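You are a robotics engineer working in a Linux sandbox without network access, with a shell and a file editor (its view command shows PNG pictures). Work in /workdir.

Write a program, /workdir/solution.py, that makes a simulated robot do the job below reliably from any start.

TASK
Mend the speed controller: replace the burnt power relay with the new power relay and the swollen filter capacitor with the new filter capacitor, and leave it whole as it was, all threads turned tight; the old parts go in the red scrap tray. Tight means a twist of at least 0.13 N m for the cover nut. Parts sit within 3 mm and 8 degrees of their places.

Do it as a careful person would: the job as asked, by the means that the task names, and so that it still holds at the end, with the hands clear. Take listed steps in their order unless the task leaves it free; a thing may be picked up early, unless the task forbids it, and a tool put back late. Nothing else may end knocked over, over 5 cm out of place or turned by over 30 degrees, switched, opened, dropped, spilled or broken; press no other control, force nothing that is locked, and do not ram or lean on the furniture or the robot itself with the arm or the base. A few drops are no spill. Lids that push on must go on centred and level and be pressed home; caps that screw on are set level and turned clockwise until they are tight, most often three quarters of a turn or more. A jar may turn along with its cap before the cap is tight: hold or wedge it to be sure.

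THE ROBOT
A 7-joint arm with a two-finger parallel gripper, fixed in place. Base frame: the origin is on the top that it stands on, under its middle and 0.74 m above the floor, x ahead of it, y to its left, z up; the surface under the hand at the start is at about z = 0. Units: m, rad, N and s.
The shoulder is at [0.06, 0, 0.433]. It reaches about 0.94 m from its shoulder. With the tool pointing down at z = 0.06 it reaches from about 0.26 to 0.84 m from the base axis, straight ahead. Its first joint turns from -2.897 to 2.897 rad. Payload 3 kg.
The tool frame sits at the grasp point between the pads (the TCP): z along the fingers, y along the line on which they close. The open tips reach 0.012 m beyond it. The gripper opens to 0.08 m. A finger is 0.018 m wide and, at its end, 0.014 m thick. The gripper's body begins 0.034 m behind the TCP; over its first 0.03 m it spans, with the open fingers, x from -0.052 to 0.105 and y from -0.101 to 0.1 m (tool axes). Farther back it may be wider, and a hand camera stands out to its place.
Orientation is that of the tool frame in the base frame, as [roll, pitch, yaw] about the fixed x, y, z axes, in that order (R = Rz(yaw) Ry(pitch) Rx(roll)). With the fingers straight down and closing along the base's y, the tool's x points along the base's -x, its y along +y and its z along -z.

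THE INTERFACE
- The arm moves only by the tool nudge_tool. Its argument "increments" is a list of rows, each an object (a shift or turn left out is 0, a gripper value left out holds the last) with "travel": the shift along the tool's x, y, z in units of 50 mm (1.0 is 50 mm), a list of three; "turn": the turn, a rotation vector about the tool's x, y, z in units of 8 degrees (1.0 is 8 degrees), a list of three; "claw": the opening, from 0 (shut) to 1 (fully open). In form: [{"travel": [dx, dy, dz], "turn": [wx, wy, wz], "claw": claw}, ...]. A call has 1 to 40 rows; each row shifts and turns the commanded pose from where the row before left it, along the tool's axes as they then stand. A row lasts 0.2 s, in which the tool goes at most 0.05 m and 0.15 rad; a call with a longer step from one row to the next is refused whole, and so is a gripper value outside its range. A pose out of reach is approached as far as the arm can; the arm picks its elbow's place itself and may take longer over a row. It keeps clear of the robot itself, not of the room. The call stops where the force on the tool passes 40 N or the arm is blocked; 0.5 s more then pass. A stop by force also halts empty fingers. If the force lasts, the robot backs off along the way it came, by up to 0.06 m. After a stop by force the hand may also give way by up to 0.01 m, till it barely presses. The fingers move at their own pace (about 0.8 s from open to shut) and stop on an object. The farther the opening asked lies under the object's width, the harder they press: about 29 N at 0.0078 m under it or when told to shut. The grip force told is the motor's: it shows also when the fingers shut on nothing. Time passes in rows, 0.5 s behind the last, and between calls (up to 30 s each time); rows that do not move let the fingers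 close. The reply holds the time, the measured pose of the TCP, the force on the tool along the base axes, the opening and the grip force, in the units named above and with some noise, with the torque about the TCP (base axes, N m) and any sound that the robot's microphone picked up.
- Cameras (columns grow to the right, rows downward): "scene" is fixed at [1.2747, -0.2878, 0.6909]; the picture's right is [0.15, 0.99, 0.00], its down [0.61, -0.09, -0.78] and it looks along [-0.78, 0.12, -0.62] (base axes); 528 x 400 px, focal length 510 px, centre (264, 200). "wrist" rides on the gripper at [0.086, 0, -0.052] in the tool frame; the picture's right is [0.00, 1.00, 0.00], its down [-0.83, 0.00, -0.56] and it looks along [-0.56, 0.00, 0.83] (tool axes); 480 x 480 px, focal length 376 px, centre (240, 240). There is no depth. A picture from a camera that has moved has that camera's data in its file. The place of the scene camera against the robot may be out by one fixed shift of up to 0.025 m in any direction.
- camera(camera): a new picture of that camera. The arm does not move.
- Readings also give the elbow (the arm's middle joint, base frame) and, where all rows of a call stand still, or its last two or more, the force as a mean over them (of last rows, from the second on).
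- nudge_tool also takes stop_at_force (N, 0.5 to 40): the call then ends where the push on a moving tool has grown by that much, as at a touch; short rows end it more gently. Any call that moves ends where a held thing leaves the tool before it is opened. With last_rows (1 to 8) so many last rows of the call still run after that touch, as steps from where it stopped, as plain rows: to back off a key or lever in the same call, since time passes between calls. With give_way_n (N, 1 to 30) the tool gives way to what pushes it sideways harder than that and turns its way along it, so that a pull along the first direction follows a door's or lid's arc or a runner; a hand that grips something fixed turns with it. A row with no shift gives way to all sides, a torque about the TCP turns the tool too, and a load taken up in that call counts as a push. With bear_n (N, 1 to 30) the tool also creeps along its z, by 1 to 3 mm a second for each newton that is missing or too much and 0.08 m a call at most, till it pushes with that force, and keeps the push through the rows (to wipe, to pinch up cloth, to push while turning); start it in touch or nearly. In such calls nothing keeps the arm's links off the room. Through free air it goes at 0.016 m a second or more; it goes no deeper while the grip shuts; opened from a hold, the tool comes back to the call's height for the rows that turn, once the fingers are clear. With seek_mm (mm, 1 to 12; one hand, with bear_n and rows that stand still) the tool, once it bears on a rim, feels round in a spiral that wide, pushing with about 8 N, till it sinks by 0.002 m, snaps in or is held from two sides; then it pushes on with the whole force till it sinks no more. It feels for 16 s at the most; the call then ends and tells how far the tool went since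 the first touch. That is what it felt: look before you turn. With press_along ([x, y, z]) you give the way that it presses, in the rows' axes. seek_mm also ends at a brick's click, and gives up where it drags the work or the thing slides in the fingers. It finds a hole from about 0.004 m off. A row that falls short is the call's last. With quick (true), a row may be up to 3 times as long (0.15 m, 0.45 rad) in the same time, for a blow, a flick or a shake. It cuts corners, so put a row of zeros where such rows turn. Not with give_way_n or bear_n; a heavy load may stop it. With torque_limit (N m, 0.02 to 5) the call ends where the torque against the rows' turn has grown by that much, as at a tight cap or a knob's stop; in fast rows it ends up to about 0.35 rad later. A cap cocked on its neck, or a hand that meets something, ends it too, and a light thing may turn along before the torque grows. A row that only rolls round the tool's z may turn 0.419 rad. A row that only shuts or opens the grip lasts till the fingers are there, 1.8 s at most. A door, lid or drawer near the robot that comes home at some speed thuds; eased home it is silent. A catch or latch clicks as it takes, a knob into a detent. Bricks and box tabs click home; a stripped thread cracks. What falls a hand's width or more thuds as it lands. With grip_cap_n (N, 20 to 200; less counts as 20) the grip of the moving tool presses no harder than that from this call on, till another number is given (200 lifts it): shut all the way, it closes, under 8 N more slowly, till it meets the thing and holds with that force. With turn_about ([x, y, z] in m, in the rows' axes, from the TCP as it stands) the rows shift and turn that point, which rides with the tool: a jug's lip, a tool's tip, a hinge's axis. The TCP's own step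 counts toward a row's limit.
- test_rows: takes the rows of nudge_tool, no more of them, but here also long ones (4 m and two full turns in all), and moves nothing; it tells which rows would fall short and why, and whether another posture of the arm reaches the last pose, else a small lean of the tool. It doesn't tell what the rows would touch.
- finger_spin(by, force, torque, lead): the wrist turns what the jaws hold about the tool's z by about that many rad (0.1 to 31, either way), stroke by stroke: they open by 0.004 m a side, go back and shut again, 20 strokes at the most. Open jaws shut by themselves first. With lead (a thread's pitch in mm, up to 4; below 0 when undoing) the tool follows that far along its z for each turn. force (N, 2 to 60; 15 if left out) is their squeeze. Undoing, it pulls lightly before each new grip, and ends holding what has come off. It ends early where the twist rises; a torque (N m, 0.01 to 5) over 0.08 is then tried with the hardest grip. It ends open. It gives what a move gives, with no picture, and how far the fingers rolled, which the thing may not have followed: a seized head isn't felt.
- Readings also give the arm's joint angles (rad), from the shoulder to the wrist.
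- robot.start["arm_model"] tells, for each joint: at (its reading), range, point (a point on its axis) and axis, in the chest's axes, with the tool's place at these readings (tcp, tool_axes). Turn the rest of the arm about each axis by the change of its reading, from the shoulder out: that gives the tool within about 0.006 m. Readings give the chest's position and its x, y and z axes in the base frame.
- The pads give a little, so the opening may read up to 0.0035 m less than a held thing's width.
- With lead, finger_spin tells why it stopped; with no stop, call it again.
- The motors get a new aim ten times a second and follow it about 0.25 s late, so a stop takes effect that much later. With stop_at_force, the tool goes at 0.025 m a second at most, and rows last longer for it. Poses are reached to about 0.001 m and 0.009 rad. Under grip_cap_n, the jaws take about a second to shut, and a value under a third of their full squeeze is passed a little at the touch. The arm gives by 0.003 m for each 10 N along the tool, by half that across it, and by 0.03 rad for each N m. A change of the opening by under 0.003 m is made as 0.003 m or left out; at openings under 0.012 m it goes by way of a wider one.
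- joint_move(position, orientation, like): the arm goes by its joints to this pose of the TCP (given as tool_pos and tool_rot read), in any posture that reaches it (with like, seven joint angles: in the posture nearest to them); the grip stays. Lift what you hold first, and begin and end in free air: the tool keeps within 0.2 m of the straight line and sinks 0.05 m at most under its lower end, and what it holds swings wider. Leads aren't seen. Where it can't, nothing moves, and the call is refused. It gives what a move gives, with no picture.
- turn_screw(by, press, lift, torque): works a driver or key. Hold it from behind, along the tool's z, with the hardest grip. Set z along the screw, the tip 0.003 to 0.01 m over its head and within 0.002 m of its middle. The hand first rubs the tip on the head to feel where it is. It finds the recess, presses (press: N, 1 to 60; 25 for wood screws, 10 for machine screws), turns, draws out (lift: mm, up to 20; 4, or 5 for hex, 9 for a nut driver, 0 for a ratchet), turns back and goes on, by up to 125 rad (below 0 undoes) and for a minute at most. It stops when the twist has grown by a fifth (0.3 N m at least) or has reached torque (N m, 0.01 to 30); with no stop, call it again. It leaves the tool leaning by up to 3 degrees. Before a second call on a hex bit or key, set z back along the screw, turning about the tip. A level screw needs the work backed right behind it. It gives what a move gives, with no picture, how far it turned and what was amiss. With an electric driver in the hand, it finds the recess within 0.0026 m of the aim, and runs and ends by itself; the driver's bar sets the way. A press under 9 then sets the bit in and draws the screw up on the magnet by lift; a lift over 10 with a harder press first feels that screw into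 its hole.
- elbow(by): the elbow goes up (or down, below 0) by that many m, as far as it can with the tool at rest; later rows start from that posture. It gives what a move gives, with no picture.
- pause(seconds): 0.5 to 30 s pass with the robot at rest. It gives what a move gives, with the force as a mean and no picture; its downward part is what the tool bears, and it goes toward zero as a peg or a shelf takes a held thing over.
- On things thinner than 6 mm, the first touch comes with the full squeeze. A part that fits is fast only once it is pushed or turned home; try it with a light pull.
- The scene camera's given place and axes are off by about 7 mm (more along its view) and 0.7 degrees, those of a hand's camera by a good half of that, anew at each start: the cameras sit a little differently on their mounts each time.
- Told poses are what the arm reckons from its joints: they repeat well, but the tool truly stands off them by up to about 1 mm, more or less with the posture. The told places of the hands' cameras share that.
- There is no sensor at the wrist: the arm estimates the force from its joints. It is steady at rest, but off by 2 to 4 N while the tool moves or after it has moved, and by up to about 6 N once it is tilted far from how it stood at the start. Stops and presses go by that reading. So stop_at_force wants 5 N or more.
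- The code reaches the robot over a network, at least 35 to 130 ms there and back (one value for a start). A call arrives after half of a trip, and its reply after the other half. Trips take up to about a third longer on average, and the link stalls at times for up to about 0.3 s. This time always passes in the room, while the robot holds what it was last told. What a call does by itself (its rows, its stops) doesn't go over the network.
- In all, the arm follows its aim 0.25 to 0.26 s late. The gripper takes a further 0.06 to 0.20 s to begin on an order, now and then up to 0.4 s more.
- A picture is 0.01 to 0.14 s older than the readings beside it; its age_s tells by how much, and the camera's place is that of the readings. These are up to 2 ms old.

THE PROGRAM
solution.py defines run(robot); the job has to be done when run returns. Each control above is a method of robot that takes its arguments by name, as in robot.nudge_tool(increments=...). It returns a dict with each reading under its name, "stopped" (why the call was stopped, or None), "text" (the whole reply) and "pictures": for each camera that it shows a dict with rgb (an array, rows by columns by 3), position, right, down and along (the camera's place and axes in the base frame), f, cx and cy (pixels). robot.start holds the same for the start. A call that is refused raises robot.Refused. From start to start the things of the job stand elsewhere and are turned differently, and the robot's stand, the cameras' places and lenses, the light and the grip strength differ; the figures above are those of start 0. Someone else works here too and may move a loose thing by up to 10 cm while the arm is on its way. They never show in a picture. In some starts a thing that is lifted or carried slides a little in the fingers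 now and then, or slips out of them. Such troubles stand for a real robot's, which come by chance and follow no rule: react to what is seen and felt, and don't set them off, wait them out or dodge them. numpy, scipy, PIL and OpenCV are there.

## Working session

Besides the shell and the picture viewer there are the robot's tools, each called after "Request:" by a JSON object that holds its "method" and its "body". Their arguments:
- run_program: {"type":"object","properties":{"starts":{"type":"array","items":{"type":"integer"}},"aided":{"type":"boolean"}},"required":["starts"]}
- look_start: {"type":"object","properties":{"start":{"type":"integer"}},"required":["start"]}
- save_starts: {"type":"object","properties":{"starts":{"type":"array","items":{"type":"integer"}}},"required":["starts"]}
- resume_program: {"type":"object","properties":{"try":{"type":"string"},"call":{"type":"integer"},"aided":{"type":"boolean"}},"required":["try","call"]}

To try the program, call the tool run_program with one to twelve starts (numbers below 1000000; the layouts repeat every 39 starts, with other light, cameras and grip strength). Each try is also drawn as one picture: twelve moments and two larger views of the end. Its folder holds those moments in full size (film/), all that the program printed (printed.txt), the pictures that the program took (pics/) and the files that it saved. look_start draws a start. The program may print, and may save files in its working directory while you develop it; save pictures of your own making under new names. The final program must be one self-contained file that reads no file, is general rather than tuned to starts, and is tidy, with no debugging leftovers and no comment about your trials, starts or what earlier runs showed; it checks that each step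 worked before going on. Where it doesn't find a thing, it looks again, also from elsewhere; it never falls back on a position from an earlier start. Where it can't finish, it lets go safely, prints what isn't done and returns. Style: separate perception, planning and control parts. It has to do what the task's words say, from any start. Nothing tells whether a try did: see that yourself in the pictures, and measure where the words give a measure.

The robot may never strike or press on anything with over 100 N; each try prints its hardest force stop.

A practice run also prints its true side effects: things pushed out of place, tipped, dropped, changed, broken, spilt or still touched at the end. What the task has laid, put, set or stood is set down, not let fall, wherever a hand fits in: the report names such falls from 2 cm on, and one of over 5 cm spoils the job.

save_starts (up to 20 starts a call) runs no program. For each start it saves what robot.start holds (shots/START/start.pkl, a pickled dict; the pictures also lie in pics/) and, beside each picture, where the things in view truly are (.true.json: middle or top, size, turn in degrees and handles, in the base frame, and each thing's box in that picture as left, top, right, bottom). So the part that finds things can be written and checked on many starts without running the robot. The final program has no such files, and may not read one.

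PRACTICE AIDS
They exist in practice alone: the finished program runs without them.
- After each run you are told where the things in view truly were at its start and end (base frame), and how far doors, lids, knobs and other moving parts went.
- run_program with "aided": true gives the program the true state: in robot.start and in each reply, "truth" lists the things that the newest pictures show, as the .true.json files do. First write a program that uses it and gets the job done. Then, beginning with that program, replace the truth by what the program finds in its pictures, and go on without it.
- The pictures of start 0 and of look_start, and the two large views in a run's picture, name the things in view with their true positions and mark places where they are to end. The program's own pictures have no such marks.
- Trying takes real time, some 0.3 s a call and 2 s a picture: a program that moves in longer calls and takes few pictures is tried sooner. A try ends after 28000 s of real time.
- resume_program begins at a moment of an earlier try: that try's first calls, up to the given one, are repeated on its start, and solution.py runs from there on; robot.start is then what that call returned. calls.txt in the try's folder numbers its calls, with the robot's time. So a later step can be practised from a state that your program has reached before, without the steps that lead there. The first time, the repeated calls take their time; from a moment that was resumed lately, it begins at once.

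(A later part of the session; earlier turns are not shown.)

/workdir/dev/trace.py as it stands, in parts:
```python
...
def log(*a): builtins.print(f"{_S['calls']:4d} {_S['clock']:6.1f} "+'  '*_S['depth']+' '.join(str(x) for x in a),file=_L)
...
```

Request:
{"method": "run_program", "body": {"starts": [27,13], "aided": true}}

```text
start 27: the program ran to its end; ended at 893 s after 630 calls; force stops 0; side effects: none; picture: runs/020_start27/film.png
truly, at the start (base frame, m): vented cover middle [0.61, 0.085, 0.055], turned 180.0 degrees; cover nut middle [0.674, 0.085, 0.083], turned -180.0 degrees; cover nut middle [0.546, 0.085, 0.083], turned -180.0 degrees; new power relay middle [0.734, 0.107, 0.018], turned 67.0 degrees; new filter capacitor middle [0.426, 0.166, 0.019], turned -108.0 degrees; red scrap tray top [0.42, 0.05, 0.012], turned 0.0 degrees; speed controller base middle [0.61, 0.085, 0.045], turned 180.0 degrees; repair jig middle [0.61, 0.095, 0.006], turned 180.0 degrees; scrap tray middle [0.42, 0.05, 0.019], turned 180.0 degrees
truly, at the end (base frame, m): vented cover middle [0.829, 0.124, 0.043], turned 90.0 degrees; cover nut middle [0.79, 0.015, 0.015], turned -160.0 degrees; cover nut middle [0.549, 0.255, 0.007], turned -128.0 degrees; new power relay middle [0.633, 0.105, 0.046], turned 180.0 degrees; new filter capacitor middle [0.43, 0.176, 0.023], turned 75.0 degrees; burnt power relay middle [0.449, 0.049, 0.026], turned 0.0 degrees; swollen filter capacitor middle [0.39, 0.05, 0.029], turned -64.0 degrees; red scrap tray top [0.419, 0.049, 0.012], turned 0.0 degrees; scrap tray middle [0.419, 0.049, 0.019], turned 180.0 degrees; speed controller base middle [0.609, 0.085, 0.045], turned -180.0 degrees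; repair jig middle [0.61, 0.095, 0.006], turned 180.0 degrees; speed controller leaflet middle [0.595, -0.214, 0.133], turned 178.0 degrees
Not done: fit the new capacitor; put the cover back; tighten 893s setbacks 9

start 13: the program ran to its end; ended at 1072 s after 663 calls; force stops 2, the hardest at 45 N; side effects: none; picture: runs/020_start13/film.png
truly, at the start (base frame, m): vented cover middle [0.81, 0.135, 0.055], turned 180.0 degrees; cover nut middle [0.874, 0.135, 0.083], turned -180.0 degrees; cover nut middle [0.746, 0.135, 0.083], turned -180.0 degrees; new power relay middle [0.654, 0.188, 0.018], turned 175.0 degrees; new filter capacitor middle [0.605, 0.211, 0.023], turned 180.0 degrees; red scrap tray top [0.62, 0.1, 0.012], turned 0.0 degrees; scrap tray middle [0.62, 0.1, 0.019], turned 180.0 degrees
truly, at the end (base frame, m): vented cover middle [0.431, 0.155, 0.035], turned 91.0 degrees; cover nut middle [0.671, 0.305, 0.007], turned -21.0 degrees; cover nut middle [0.551, 0.225, 0.015], turned -130.0 degrees; new power relay middle [0.835, 0.155, 0.047], turned -180.0 degrees; new filter capacitor middle [0.604, 0.211, 0.023], turned -180.0 degrees; burnt power relay middle [0.649, 0.1, 0.026], turned 0.0 degrees; swollen filter capacitor middle [0.785, 0.155, 0.049], turned -180.0 degrees; speed controller base middle [0.811, 0.135, 0.045], turned -180.0 degrees; repair jig middle [0.811, 0.145, 0.006], turned 180.0 degrees; scrap tray middle [0.621, 0.1, 0.019], turned 180.0 degrees; speed controller leaflet middle [0.799, -0.147, 0.133], turned 174.0 degrees
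Not done: fit the new relay; scrap the swollen capacitor; fi 1072s setbacks 8
```

```bash
cd /workdir && cut -c1-210 runs/020_start27/log.txt | awk '!/stroke -?[0-9]/ || NR%6==0' | head -170
```

```text
   0    0.0 STEP find the controller
   0    0.0   find_bench
  26   31.3     take_stock scrap tray [189.7  35.   19. ] up0 yaw-0 err[-0.1 -0.1 -0. ] t0 | new relay [-123.7  -22.    18. ] up90 yaw-111 err[-0.6  0.1 -0. ] t90 | new capacitor [184. -81.  19.] up90 yaw-53 er
  26   31.3     = [0.  2.3 0.5] m0.95 cast [0.96, 1.0, 1.03]
  26   31.3 STEP take off the first nut
  26   31.3   unscrew first nut
  26   31.3     strokes tilt0 span3.6
  33   46.6     measure_fixture [64.1  0.2 82.1] up0 yaw0 moved [-0.1 -0.2 -0.4] m1.0
  36   51.5     lower left -0.0 off[-0.3  0.1] F[ 2.  -0.2 -0.1]
  45   72.4     stroke 3.6 off[0.  0.3 0.8] F[-0.6 -1.2 -2.3] T0.0 o0.0213
  62  114.5     pull False
  67  124.4     pull False
  72  134.2     pull False
  77  144.5     pull True
  80  146.4     measure_load [ 0.1 -0.2  8.3] pitch0.3 m0.86 first nut [ 64.   -0.4 119. ] up0 yaw-0 err[ 0.7  0.4 -1. ] t0
  80  146.4   put_down
  84  154.0     ! nudge_tool stopped in row 7: the force on the tool changed by as much as was aske   F [0.3, -0.7, -1.6] z 0.0137 o 0.0213
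  84  154.0     lower left -1.1 off[ 0.3 -0. ] F[ 0.3 -0.7 -1.6]
  85  155.1     release [  59.7 -170.2   13.6] up180 yaw53
  86  156.5 STEP take off the second nut
  86  156.5   unscrew second nut
  86  156.5     strokes tilt0 span3.6
  93  167.6     measure_fixture [-63.6   0.3  82.5] up0 yaw-0 moved [-0.4 -0.3 -0. ] m0.99
  96  172.6     lower left -0.1 off[0.1 0.2] F[0.4 0.3 0. ]
 102  185.8     stroke 3.6 off[-0.   0.9  0.2] F[-0.1  0.5 -0.3] T0.08 o0.0213
 119  227.4     pull False
 124  237.1     pull False
 129  246.8     pull False
 134  256.6     pull False
 139  266.9     pull True
 142  268.8     measure_load [-0.2 -0.3  8.1] pitch0.7 m0.86 second nut [-64.   -0.3 119.4] up1 yaw-0 err[ 0.7  0.4 -1.6] t0
 142  268.8   put_down
 147  278.5     ! nudge_tool stopped in row 7: the force on the tool changed by as much as was aske   F [1.4, -0.1, -0.3] z 0.0217 o 0.0213
 147  278.5     lower left -0.9 off[ 0.7 -0.3] F[ 1.4 -0.1 -0.3]
 148  279.7     release [-180.2   69.9   21.6] up179 yaw22
 149  281.0 STEP take off the cover
 159  290.1   take_stock scrap tray [189.7  35.   19. ] up0 yaw-0 err[-0.1 -0.1 -0. ] t0 | first nut [  59.7 -170.     6.5] up0 yaw-60 err[ 0.8 -0.1 -0.5] t0 | second nut [-180.7   70.3   14.5] up0 yaw-90 err[ 
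 159  290.1   pick cover
 163  298.1     recheck cover [ 0.9  0.  48. ] up0 yaw0 err[-0.2  0.  -0. ] t0 m0.95
 166  303.5     ! nudge_tool stopped in row 4: the force on the tool changed by as much as was aske   F [0.3, -0.3, -0.2] z 0.0909 o 0.0559
 166  303.5     lower left 1.2 off[0.7 0.7] F[ 0.3 -0.3 -0.2]
 167  304.8     grip o0.0399 f25.5 tilt-16 askew0 planned[ 9.5  0.6 41.9]
 170  308.5     measure_load [ 7.2 -0.  42.8] pitch-13.6 m0.32 cover [  3.4  -0.1 118.6] up2 yaw0 err[-2.4  0.2 -0.4] t0
 170  308.5   put_down
 171  310.1     ! joint_move the held thing left the tool; the commanded pose is now the measured o   F [2.5, -0.5, -1.3] z 0.132 o 0.0
 171  310.1   PRINT take off the cover: the arm was stopped on its way (the held thing left the tool; the commanded pose is now the measured one)
 171  310.1   let_go
 172  311.0     PRINT the cover slipped out of the fingers
 174  313.3   inspect cover
 184  324.4     take_stock cover [ 30.7 -34.7  51.8] up17 yaw21 err[-0.7  0.7 -4.5] t22 | scrap tray [189.7  35.   19. ] up0 yaw-0 err[ 0.9  0.9 -0. ] t0 | first nut [  59.7 -170.     6.5] up0 yaw-60 err[ 0.8 -
 193  334.6     = cover [ 30.1 -33.5  56.7] up21 yaw21 err[-0.3 -0.1  0.2] t22
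 193  334.6   pick cover
 197  339.4     recheck cover [ 29.9 -33.5  56.7] up21 yaw21 err[-0.1 -0.1  0.2] t22 m0.82
 200  344.3     lower left -0.2 off[0.2 0.7] F[-0.1 -0.6 -1.2]
 201  345.7     grip o0.0399 f25.3 tilt-1 askew0 planned[-0.7  0.6 42. ]
 204  349.4     measure_load [-0.8  0.2 42.1] pitch1.7 m0.43 cover [ 30.7 -33.6 126.9] up22 yaw20 err[-0.7  0.1 -0.6] t22
 204  349.4   put_down
 208  357.2     ! nudge_tool stopped in row 7: the force on the tool changed by as much as was aske   F [1.0, 0.1, -3.3] z 0.0783 o 0.0399
 208  357.2     lower left 0.2 off[-0.3 -1.3] F[ 1.   0.1 -3.3]
 209  358.4     release [-219.6  -40.5   78.2] up178 yaw90
 210  359.7 STEP scrap the burnt relay
 220  368.4   take_stock cover [-219.7  -38.7   36. ] up0 yaw-90 err[ 0.3 -0.   0. ] t0 | scrap tray [189.7  35.   19. ] up0 yaw-0 err[ 0.9  0.9 -0. ] t0 | first nut [  59.7 -170.     6.5] up0 yaw-60 err[ 0.8 -
 220  368.4   pick burnt relay
 224  375.7     recheck burnt relay [-23.7 -20.2  46. ] up0 yaw-0 err[ 0.3  0.3 -0. ] t0 m0.96
 227  380.6     lower left 0.2 off[0.2 0.2] F[-0.2  0.3 -0.7]
 228  382.0     grip o0.0194 f24.9 tilt-0 askew0 planned[-0.2  0.2  9.7]
 229  383.7     ! nudge_tool  pop  F [0.9, 0.5, -2.8] z 0.0904 o 0.0194
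 231  384.5     measure_load [-1.  -0.2 11.1] pitch-1.9 m0.96 burnt relay [-22.5 -20.2  79.1] up2 yaw-0 err[-0.9  0.3 -1.9] t0
 231  384.5   put_down
 236  395.9     ! nudge_tool stopped in row 7: the force on the tool changed by as much as was aske   F [0.2, 0.0, -0.8] z 0.0361 o 0.0194
 236  395.9     lower left -0.9 off[-0.1 -0.5] F[ 0.2  0.  -0.8]
 237  397.0     release [161.3  35.2  36. ] up178 yaw0
 238  398.3 STEP fit the new relay
 238  398.3   plug_in new relay
 238  398.3     take_upright new relay
 238  398.3       inspect new relay
 249  412.6         = new relay [-123.8  -21.9   18. ] up90 yaw-112 err[-0.6 -0.  -0. ] t90
 249  412.6       lay_better new relay
 249  412.6         pick new relay
 253  422.9           recheck new relay [-123.1  -22.2   18. ] up90 yaw-113 err[-1.2  0.3 -0. ] t90 m0.81
 256  427.8           lower left 0.3 off[-0.4 -0.4] F[ 0.   0.3 -2.2]
 257  429.5           grip o0.0281 f24.8 tilt-6 askew14 planned[-0.3  0.6  5.3]
 260  432.0           measure_load [-2.7 -0.   4.9] pitch-95.7 m0.97 new relay [-125.7  -21.3   53.7] up90 yaw-99 err[-0.7 -0.5 -0.3] t90
 260  432.0         put_down
 263  439.7           ! nudge_tool stopped in row 7: the force on the tool changed by as much as was aske   F [2.4, -0.7, 0.2] z 0.0141 o 0.0277
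 263  439.7           lower left -0.5 off[0.4 0.4] F[ 2.4 -0.7  0.2]
 264  440.9           release [ -60.8 -167.3   14.2] up174 yaw122
 265  442.2       inspect new relay
 275  459.5         = new relay [ -59.4 -170.7   10. ] up90 yaw33 err[-0.1 -0.2 -0. ] t90
 275  459.5       lay_better new relay
 275  459.5         pick new relay
 279  466.2           recheck new relay [ -59.7 -170.4   10. ] up90 yaw32 err[ 0.2 -0.6 -0. ] t90 m0.99
 282  471.1           lower left 0.3 off[-0.3  0. ] F[ 0.8  1.2 -2.9]
 283  472.5           grip o0.0277 f24.7 tilt44 askew0 planned[-1.7 -0.2  8.7]
 286  475.0           measure_load [ 0.6 -0.2  8.2] pitch-49.3 m0.81 new relay [ -60.5 -168.8   47.4] up93 yaw32 err[ 1.1 -1.1  1.4] t90
 286  475.0         put_down
 291  485.7           ! nudge_tool stopped in row 7: the force on the tool changed by as much as was aske   F [0.2, -0.1, -1.0] z 0.0211 o 0.0277
 291  485.7           lower left -1.8 off[0.3 0.2] F[ 0.2 -0.1 -1. ]
 292  486.9           release [ -56.6 -172.6   21.1] up144 yaw-30
 293  488.2       inspect new relay
 303  501.8         = new relay [ -59.3 -170.5   14. ] up0 yaw-120 err[-0.2 -0.4 -0. ] t0
 303  501.8       lettering 0.0392
 303  501.8       pick new relay
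 307  508.1         recheck new relay [ -59.2 -170.    14. ] up0 yaw-120 err[-0.3 -1.  -0. ] t0 m0.99
 310  513.0         lower left 0.3 off[ 0.3 -0.3] F[ 1.8  0.  -1.2]
 311  514.4         grip o0.0194 f25.1 tilt-0 askew0 planned[-0.1  0.4  9.8]
 314  516.9         measure_load [-1.3 -0.2 10.8] pitch-2.6 m0.91 new relay [ -60.1 -170.6   47.2] up3 yaw-120 err[ 0.6 -0.3 -0.8] t0
 320  523.2     measure_fixture [-23.5 -20.2  31.4] up0 yaw0 moved [-0.5  0.2 -0.6] m0.72
 322  524.0     measure_load [-0.7 -0.2 10.4] pitch-3.6 m0.95 new relay [-24.2 -19.9 105.8] up1 yaw-0 err[-0.2 -0.  -1.2] t3
 325  528.6     lower left -0.8 off[-0.1  0. ] F[ 1.9 -0.2 -1.2]
 328  532.5     ! nudge_tool stopped in row 6: the force on the tool changed by as much as was aske   F [1.1, -0.7, -0.2] z 0.0574 o 0.0194
 329  534.1     ! nudge_tool stopped in row 3: the force on the tool changed by as much as was aske   F [1.2, 0.7, 2.2] z 0.0574 o 0.0194
 329  534.1     lower left 1.6 off[0.8 0.1] F[1.2 0.7 2.2]
 330  535.6     ! nudge_tool  snap  F [-2.9, 0.6, 13.3] z 0.0555 o 0.0194
 332  537.7     release [-24.7 -19.8  54.4] up176 yaw-180
 333  539.3 STEP scrap the swollen capacitor
 343  549.1   take_stock cover [-219.7  -38.7   36. ] up0 yaw-90 err[ 0.3 -0.   0. ] t0 | scrap tray [189.7  35.   19. ] up0 yaw-0 err[ 0.9  0.9 -0. ] t0 | first nut [  59.7 -170.     6.5] up0 yaw-60 err[ 0.8 -
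 343  549.1   pick swollen capacitor
 347  553.8     recheck swollen capacitor [ 26.9 -19.7  47. ] up0 yaw0 err[-0.3 -0.2 -2. ] t0 m0.72
 350  558.7     lower left -0.1 off[0.4 0.1] F[ 0.3 -0.6 -1.9]
 351  560.0     grip o0.0209 f25.5 tilt-0 askew0 planned[ 0.4  0.2 10.4]
 352  561.8     ! nudge_tool  pop  F [0.9, 0.6, 0.1] z 0.0923 o 0.0209
 354  562.5     measure_load [-1.4 -0.2 12. ] pitch-0.8 m0.56 swollen capacitor [ 25.7 -20.5  80.1] up1 yaw-0 err[ 0.9  0.5 -2.9] t0
 354  562.5   put_down
 359  572.5     ! nudge_tool stopped in row 7: the force on the tool changed by as much as was aske   F [2.6, 1.9, -0.8] z 0.0375 o 0.0209
 359  572.5     lower left -1.5 off[-0.2  0.5] F[ 2.6  1.9 -0.8]
 360  573.6     release [218.5  35.   37.5] up179 yaw170
 361  575.0 STEP fit the new capacitor
 361  575.0   plug_in new capacitor
 361  575.0     take_upright new capacitor
 361  575.0       inspect new capacitor
 371  590.0         = new capacitor [182.6 -79.5  19. ] up90 yaw-54 err[-0.   0.4 -0. ] t90
 371  590.0       lay_better new capacitor
 371  590.0         pick new capacitor
 375  594.6           recheck new capacitor [182.4 -79.5  19. ] up90 yaw-54 err[ 0.2  0.4 -0. ] t90 m0.69
 378  599.5           lower left -1.2 off[0.4 0. ] F[ 1.6 -1.6 -1.6]
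 379  600.8           grip o0.0209 f25.0 tilt-30 askew0 planned[-0.7 -0.2  5.9]
 382  603.3           measure_load [-0.7 -0.3  6.9] pitch61.2 m0.97 new capacitor [182.4 -79.6  53.6] up91 yaw-54 err[ 0.2  0.5 -0.4] t90
 382  603.3         put_down
 387  614.7           ! nudge_tool stopped in row 6: the force on the tool changed by as much as was aske   F [2.0, -1.4, -1.6] z 0.0301 o 0.0209
 387  614.7           lower left 1.3 off[1.2 0.5] F[ 2.  -1.4 -1.6]
 388  615.8           release [178.2 -95.1  30.1] up126 yaw63
 389  617.2       inspect new capacitor
 393  620.5   PRINT fit the new capacitor: the new capacitor is not where it was
 393  620.5   let_go
 396  623.6   plug_in new capacitor
 396  623.6     take_upright new capacitor
 396  623.6       inspect new capacitor
 405  632.5         take_stock cover [-219.7  -38.7   36. ] up0 yaw-90 err[ 0.3 -0.   0. ] t0 | scrap tray [189.7  35.   19. ] up0 yaw-0 | first nut [  59.7 -170.     6.5] up0 yaw-60 err[ 0.8 -0.1 -0.5] t0 | se
 414  641.6         take_stock cover [-219.7  -38.7   36. ] up0 yaw-90 err[ 0.3 -0.   0. ] t0 | scrap tray [189.7  35.   19. ] up0 yaw-0 err[ 0.9  0.9 -0. ] t0 | first nut [  59.7 -170.     6.5] up0 yaw-60 err[
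 423  649.7         take_stock cover [-219.7  -38.7   36. ] up0 yaw-90 err[ 0.3 -0.   0. ] t0 | scrap tray [189.7  35.   19. ] up0 yaw-0 err[ 0.9  0.9 -0. ] t0 | first nut [  59.7 -170.     6.5] up0 yaw-60 err[
 432  660.9         take_stock cover [-219.7  -38.7   36. ] up0 yaw-90 err[ 0.3 -0.   0. ] t0 | scrap tray [189.7  35.   19. ] up0 yaw-0 err[ 0.9  0.9 -0. ] t0 | first nut [  59.7 -170.     6.5] up0 yaw-60 err[
 432  660.9   PRINT fit the new capacitor: the new capacitor is nowhere to be seen
 432  660.9   let_go
 435  664.3   plug_in new capacitor
 435  664.3     take_upright new capacitor
 435  664.3       inspect new capacitor
 444  674.2         take_stock cover [-219.7  -38.7   36. ] up0 yaw-90 err[ 0.3 -0.   0. ] t0 | scrap tray [189.7  35.   19. ] up0 yaw-0 err[ 0.9  0.9 -0. ] t0 | first nut [  59.7 -170.     6.5] up0 yaw-60 err[
 453  686.5         take_stock cover [-219.7  -38.7   36. ] up0 yaw-90 err[ 0.3 -0.   0. ] t0 | scrap tray [189.7  35.   19. ] up0 yaw-0 err[ 0.9  0.9 -0. ] t0 | first nut [  59.7 -170.     6.5] up0 yaw-60 err[
 462  694.6         take_stock cover [-219.7  -38.7   36. ] up0 yaw-90 err[ 0.3 -0.   0. ] t0 | scrap tray [189.7  35.   19. ] up0 yaw-0 err[ 0.9  0.9 -0. ] t0 | first nut [  59.7 -170.     6.5] up0 yaw-60 err[
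 471  705.6         take_stock cover [-219.7  -38.7   36. ] up0 yaw-90 err[ 0.3 -0.   0. ] t0 | scrap tray [189.7  35.   19. ] up0 yaw-0 err[ 0.9  0.9 -0. ] t0 | first nut [  59.7 -170.     6.5] up0 yaw-60 err[
 471  705.6   PRINT fit the new capacitor: the new capacitor is nowhere to be seen
 471  705.6   let_go
 474  709.1   plug_in new capacitor
 474  709.1     take_upright new capacitor
 474  709.1       inspect new capacitor
 483  719.8         take_stock cover [-219.7  -38.7   36. ] up0 yaw-90 err[ 0.3 -0.   0. ] t0 | scrap tray [189.7  35.   19. ] up0 yaw-0 err[ 0.9  0.9 -0. ] t0 | first nut [  59.7 -170.     6.5] up0 yaw-60 err[
 492  733.0         take_stock cover [-219.7  -38.7   36. ] up0 yaw-90 err[ 0.3 -0.   0. ] t0 | scrap tray [189.7  35.   19. ] up0 yaw-0 err[ 0.9  0.9 -0. ] t0 | first nut [  59.7 -170.     6.5] up0 yaw-60 err[
 501  741.3         take_stock cover [-219.7  -38.7   36. ] up0 yaw-90 err[ 0.3 -0.   0. ] t0 | scrap tray [189.7  35.   19. ] up0 yaw-0 err[ 0.9  0.9 -0. ] t0 | first nut [  59.7 -170.     6.5] up0 yaw-60 err[
 510  752.2         take_stock cover [-219.7  -38.7   36. ] up0 yaw-90 err[ 0.3 -0.   0. ] t0 | scrap tray [189.7  35.   19. ] up0 yaw-0 err[ 0.9  0.9 -0. ] t0 | first nut [  59.7 -170.     6.5] up0 yaw-60 err[
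```

```bash
cd /workdir && cat > dev/lg.sh <<'E'
#!/bin/bash
# lg.sh run start from to [width]
f=$(printf "/workdir/runs/%03d_start%d/log.txt" $1 $2)
awk -v a=${3:-0} -v b=${4:-99999} '$1>=a && $1<=b' $f | sed 's/stopped in row [0-9]*: the force on the tool changed by as much as was aske*d*/touch/; s/nudge_tool //; s/  */ /g; s/\[ /[/g' | grep -v "${SKIP:-^$}" | cut -c1-${5:-150}
E
chmod +x dev/lg.sh; SKIP='take_stock\|touch\|pull F\|inspect\|put_down\|pick \|lay_b' dev/lg.sh 20 13 0 99999 | awk '!/stroke -?[0-9]/ || NR%4==0' | head -120
```

```text
 0 0.0 STEP find the controller
 0 0.0 find_bench
 26 32.2 = [-0.8 -0.7 0.2] m0.94 cast [0.96, 1.01, 1.03]
 26 32.2 STEP take off the first nut
 26 32.2 unscrew first nut
 26 32.2 strokes tilt0 span3.6
 33 47.5 measure_fixture [64. -0. 82.3] up0 yaw0 moved [0. 0. -0.2] m0.98
 36 52.6 lower left -0.2 off[-0.3 -0.1] F[0.2 -0.4 -0.2]
 48 84.1 stroke 3.6 off[-0.4 -0.1 -0.4] F[-1.2 -0.7 -1.8] T-0.04 o0.0208
 62 119.8 stroke 3.6 off[-0.5 0.2 -0.1] F[-1.2 -0.3 -0.5] T0.11 o0.0211
 79 152.7 pull True
 82 154.7 measure_load [-1.3 0.3 6.9] pitch0.5 m0.82 first nut [65. -1.7 120. ] up0 yaw-0 err[-0.1 0.7 -1. ] t0
 85 160.9 lower left -0.3 off[0.3 0. ] F[-0.7 0.4 -0.1]
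 86 162.1 release [261.3 -88.6 21.1] up179 yaw55
 87 163.4 STEP take off the second nut
 87 163.4 unscrew second nut
 87 163.4 strokes tilt-20 span1.6
 95 173.9 measure_fixture [-64.4 -0.3 82.8] up0 yaw-0 moved [0.4 0.3 0.3] m0.98
 98 179.0 lower left 0.6 off[-0.5 0.2] F[-1.1 -0.4 -1. ]
 110 212.6 stroke 1.6 off[-0.4 0.1 -0.4] F[-1.1 4. -1.1] T0.1 o0.0207
 122 249.1 stroke 1.6 off[-0.7 0.6 -0.4] F[1. 3.1 -0.4] T0.15 o0.0208
 134 286.4 stroke 1.6 off[-0.6 0.1 0.3] F[-1.1 4.3 -1.2] T0.12 o0.0208
 150 326.4 stroke 1.6 off[-0.4 0.2 -0.3] F[4. 3.7 -0.9] T0.1 o0.0211
 170 369.0 stroke 1.6 off[-0.8 -0.3 -0.1] F[-1.2 4. 0.1] T0.07 o0.0211
 190 411.4 stroke 1.6 off[-0.6 -0.6 0.3] F[0.1 1.6 -0.4] T-0.05 o0.0207
 192 413.8 pull True
 195 415.7 measure_load [0.9 0.2 10.3] pitch-18.3 m0.90 second nut [-64. 0. 120.6] up2 yaw-0 err[0.9 0.7 0.6] t0
 199 424.1 lower left 0.1 off[-0.7 0.1] F[-0.4 -1.4 0.7]
 200 425.3 release [138.3 -170.2 16.5] up162 yaw175
 201 426.6 STEP take off the cover
 230 464.7 recheck cover [0.5 0.2 48. ] up0 yaw-0 err[0.4 -0.3 0. ] t0 m0.96
 233 469.8 lower left -0.5 off[-0.2 0.3] F[0.3 -1.2 0.2]
 234 471.9 grip o0.0399 f27.0 tilt-0 askew0 planned[0.2 -0.3 41.9]
 237 475.7 measure_load [-1. 0.4 41.2] pitch0.4 m0.48 cover [1.6 0.8 118.9] up1 yaw-0 err[-0.6 -0.9 -0.1] t0
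 242 484.6 lower left 9.7 off[0.4 -0.1] F[-0.8 -0.8 -3.6]
 242 484.6 PRINT take off the cover: something is in the way under the cover
 242 484.6 let_go
 246 488.3 measure_load [-3.4 -0.1 47.3] pitch5.5 m0.24 cover [379.9 -22. 106.3] up5 yaw-91 err[1. 3. 3.3] t0
 253 497.9 lower left 3.3 off[0.5 -0.5] F[-0.6 -0.6 -3.2]
 254 499.1 release [379.9 -20.7 78.7] up175 yaw91
 265 518.1 = cover [379.3 -19.8 28. ] up0 yaw91 err[0.7 0.5 -0. ] t0
 265 518.1 STEP scrap the burnt relay
 302 565.9 recheck burnt relay [-24.3 -20.1 46. ] up0 yaw-0 err[1.2 -0.1 -0. ] t0 m0.96
 305 571.0 lower left -0.9 off[-0.2 0.1] F[-1.2 0.8 -1.3]
 306 573.1 grip o0.0196 f26.6 tilt8 askew0 planned[-0.1 -0.3 8.6]
 307 574.9 ! pop F [0.6, -0.6, -2.1] z 0.0897 o 0.0196
 309 575.6 measure_load [-2.2 0.2 9.5] pitch5.6 m1.00 burnt relay [-22.7 -20.3 79.9] up2 yaw-0 err[-0.4 0.2 -1.1] t0
 314 586.8 lower left -1.0 off[0.7 0.2] F[-1.4 0. 0.5]
 315 588.0 release [161.7 35.8 34.9] up174 yaw-0
 316 589.4 STEP fit the new relay
 316 589.4 plug_in new relay
 316 589.4 take_upright new relay
 326 602.0 = new relay [156.2 -52.7 18. ] up90 yaw-5 err[0.8 -0.1 -0. ] t90
 330 610.2 recheck new relay [155.9 -52. 18. ] up90 yaw-5 err[1.1 -0.8 -0. ] t90 m0.99
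 335 617.6 lower left 0.2 off[0.1 -0.2] F[-1.4 -2.1 -1.3]
 336 619.9 grip o0.0276 f26.8 tilt44 askew0 planned[-2. 0.1 8.4]
 339 622.4 measure_load [-0.9 0.2 7.9] pitch-48.8 m0.86 new relay [155.7 -51.5 54.2] up93 yaw-4 err[0.3 -1.3 1.2] t90
 344 633.7 lower left -0.7 off[0.1 0.6] F[-0.9 -0.5 -0.6]
 345 634.9 release [157.1 -94.4 29.1] up144 yaw-120
 356 652.7 = new relay [158.2 -91.6 22. ] up0 yaw-32 err[0.9 -0.3 -0. ] t0
 356 652.7 lettering -0.0312
 360 661.2 recheck new relay [158.8 -91.9 22. ] up0 yaw150 err[0.3 0.1 -0. ] t0 m0.96
 363 666.2 lower left -0.7 off[0.1 -0.3] F[-1. 0.1 -1.9]
 364 668.5 grip o0.0196 f26.8 tilt8 askew0 planned[0. 0.1 8.7]
 367 671.1 measure_load [-1.2 0.2 9.4] pitch5.1 m0.89 new relay [157.6 -91.1 56.5] up3 yaw150 err[1.5 -0.7 -1.5] t0
 374 680.5 measure_fixture [-24. -20.1 31.2] up0 yaw-0 moved [0. 0.1 -0.8] m0.67
 376 681.5 measure_load [-0.8 0.2 9.1] pitch3.8 m0.99 new relay [-24.8 -20.4 105.8] up1 yaw-0 err[-0.3 -0.8 -0.2] t3
 379 686.1 lower left -0.4 off[0.3 0.2] F[-0.5 -1.3 -1.3]
 385 694.0 lower left 2.3 off[0.4 -0.1] F[-3.1 -0.9 1.4]
 390 701.1 release [-26.1 -20.3 55.6] up176 yaw180
 391 702.7 PRINT fit the new relay: the new relay did not click home
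 391 702.7 let_go
 394 706.1 plug_in new relay
 394 706.1 take_upright new relay
 404 718.8 = new relay [-25.1 -20.4 46. ] up0 yaw-179 err[1. 0.2 -1. ] t0
 404 718.8 lettering -0.0319
 408 725.5 recheck new relay [-24.5 -20.1 46. ] up0 yaw1 err[0.4 -0.1 -1. ] t0 m0.99
 411 730.6 lower left -1.0 off[0. 0.3] F[-1.2 -1.2 -0.3]
 412 732.7 grip o0.0196 f27.6 tilt8 askew0 planned[-0.4 0.1 8.5]
 415 735.3 measure_load [-0.7 0.3 7.5] pitch4.1 m0.99 new relay [-23.8 -20.2 82.6] up4 yaw0 err[-0.3 0. -0.4] t0
 421 742.9 measure_fixture [-24.6 -20.2 31.5] up0 yaw-0 moved [0.6 0.2 -0.5] m0.71
 423 743.8 measure_load [-0.6 0.3 7.5] pitch3.7 m0.99 new relay [-24.5 -20.5 105.9] up0 yaw-0 err[0.5 -0.7 -0.1] t4
 426 748.5 lower left -0.3 off[-0. 0.7] F[-1.3 -0.8 -1. ]
 434 758.5 lower left 2.3 off[0.3 -0.1] F[-3.1 -1.3 0.4]
 437 762.4 ! stopped in row 2: the force on the tool passed its limit at 43 N (the F [-0.1, -0.4, 1.6] z 0.054 o 0.0196
 437 762.4 PRINT fit the new relay: the hand was stopped (stopped in row 2: the force on the tool passed its limit at 43 N (the readings are from afte
 437 762.4 let_go
 441 766.2 measure_load [-2.7 0.2 4.7] pitch2.4 m0.97 new relay [-22.6 -20.3 124. ] up1 yaw-0 err[-0.4 0.1 0. ] t4
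 444 775.3 lower left 0.7 off[-0.1 0.2] F[0.1 -1. -1. ]
 445 776.5 release [142.7 -90. 27.4] up178 yaw0
 446 777.8 plug_in new relay
 446 777.8 take_upright new relay
 456 790.1 = new relay [139.1 -89.7 22. ] up0 yaw-179 err[1. -0.2 -0. ] t0
 456 790.1 lettering 0.0303
 460 798.6 recheck new relay [139.8 -89.9 22. ] up0 yaw-180 err[0.3 0. -0. ] t0 m0.97
 463 803.7 lower left -0.3 off[0.2 -0.4] F[-1.1 -2. -1.4]
 464 805.8 grip o0.0196 f26.6 tilt8 askew0 planned[-0.1 0.3 9.1]
 467 808.4 measure_load [-1.7 0.2 10.1] pitch5.1 m0.95 new relay [138.6 -89.9 55.8] up3 yaw-180 err[1.5 -0. -1.2] t0
 474 817.1 measure_fixture [-24.2 -20.4 31.1] up0 yaw0 moved [0.2 0.4 -0.9] m0.68
 476 818.0 measure_load [-1.2 0.3 9.7] pitch4.1 m0.97 new relay [-24.4 -20.4 106.3] up1 yaw0 err[0.3 0.2 -0.7] t3
 479 822.7 lower left -0.5 off[0.4 0.2] F[-0.5 -0.7 -1.9]
 486 831.5 lower left 2.4 off[0.1 -0.2] F[-1.8 -1.3 1.3]
 491 838.6 release [-26.3 -20.5 55.5] up175 yaw-180
 492 840.4 PRINT fit the new relay: the new relay did not click home
 492 840.4 let_go
 495 843.8 plug_in new relay
 495 843.8 take_upright new relay
 505 856.5 = new relay [-24.7 -20.4 46. ] up0 yaw1 err[1.6 0.2 -1. ] t0
 505 856.5 lettering 0.0314
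 509 862.8 recheck new relay [-24.1 -20. 46. ] up0 yaw1 err[1. -0.2 -1. ] t0 m1.0
 512 867.9 lower left -0.7 off[-0.3 0.1] F[-0.5 -0.3 -0.6]
 513 870.0 grip o0.0196 f26.8 tilt8 askew0 planned[-0. 0.1 8.8]
 516 872.5 measure_load [-0.3 0.3 7.8] pitch4.0 m0.99 new relay [-23.2 -20. 82.2] up4 yaw1 err[0.2 -0.2 0.2] t0
 522 880.1 measure_fixture [-24.7 -20.4 31.4] up0 yaw0 moved [0.7 0.4 -0.6] m0.68
 524 881.0 measure_load [-0.1 0.3 7.7] pitch3.7 m0.99 new relay [-24.1 -19.8 106. ] up0 yaw-0 err[-0. -0.4 -0. ] t4
 527 885.7 lower left -0.7 off[0.4 0. ] F[0.5 0.7 -1.3]
 532 892.0 lower left 1.7 off[0.3 0. ] F[-3.3 -1.7 6.5]
 535 895.8 ! stopped in row 3: the force on the tool passed its limit at 45 N (the F [-1.6, -0.4, 2.4] z 0.0548 o 0.0196
 535 895.8 PRINT fit the new relay: the hand was stopped (stopped in row 3: the force on the tool passed its limit at 45 N (the readings are from afte
 535 895.8 let_go
```

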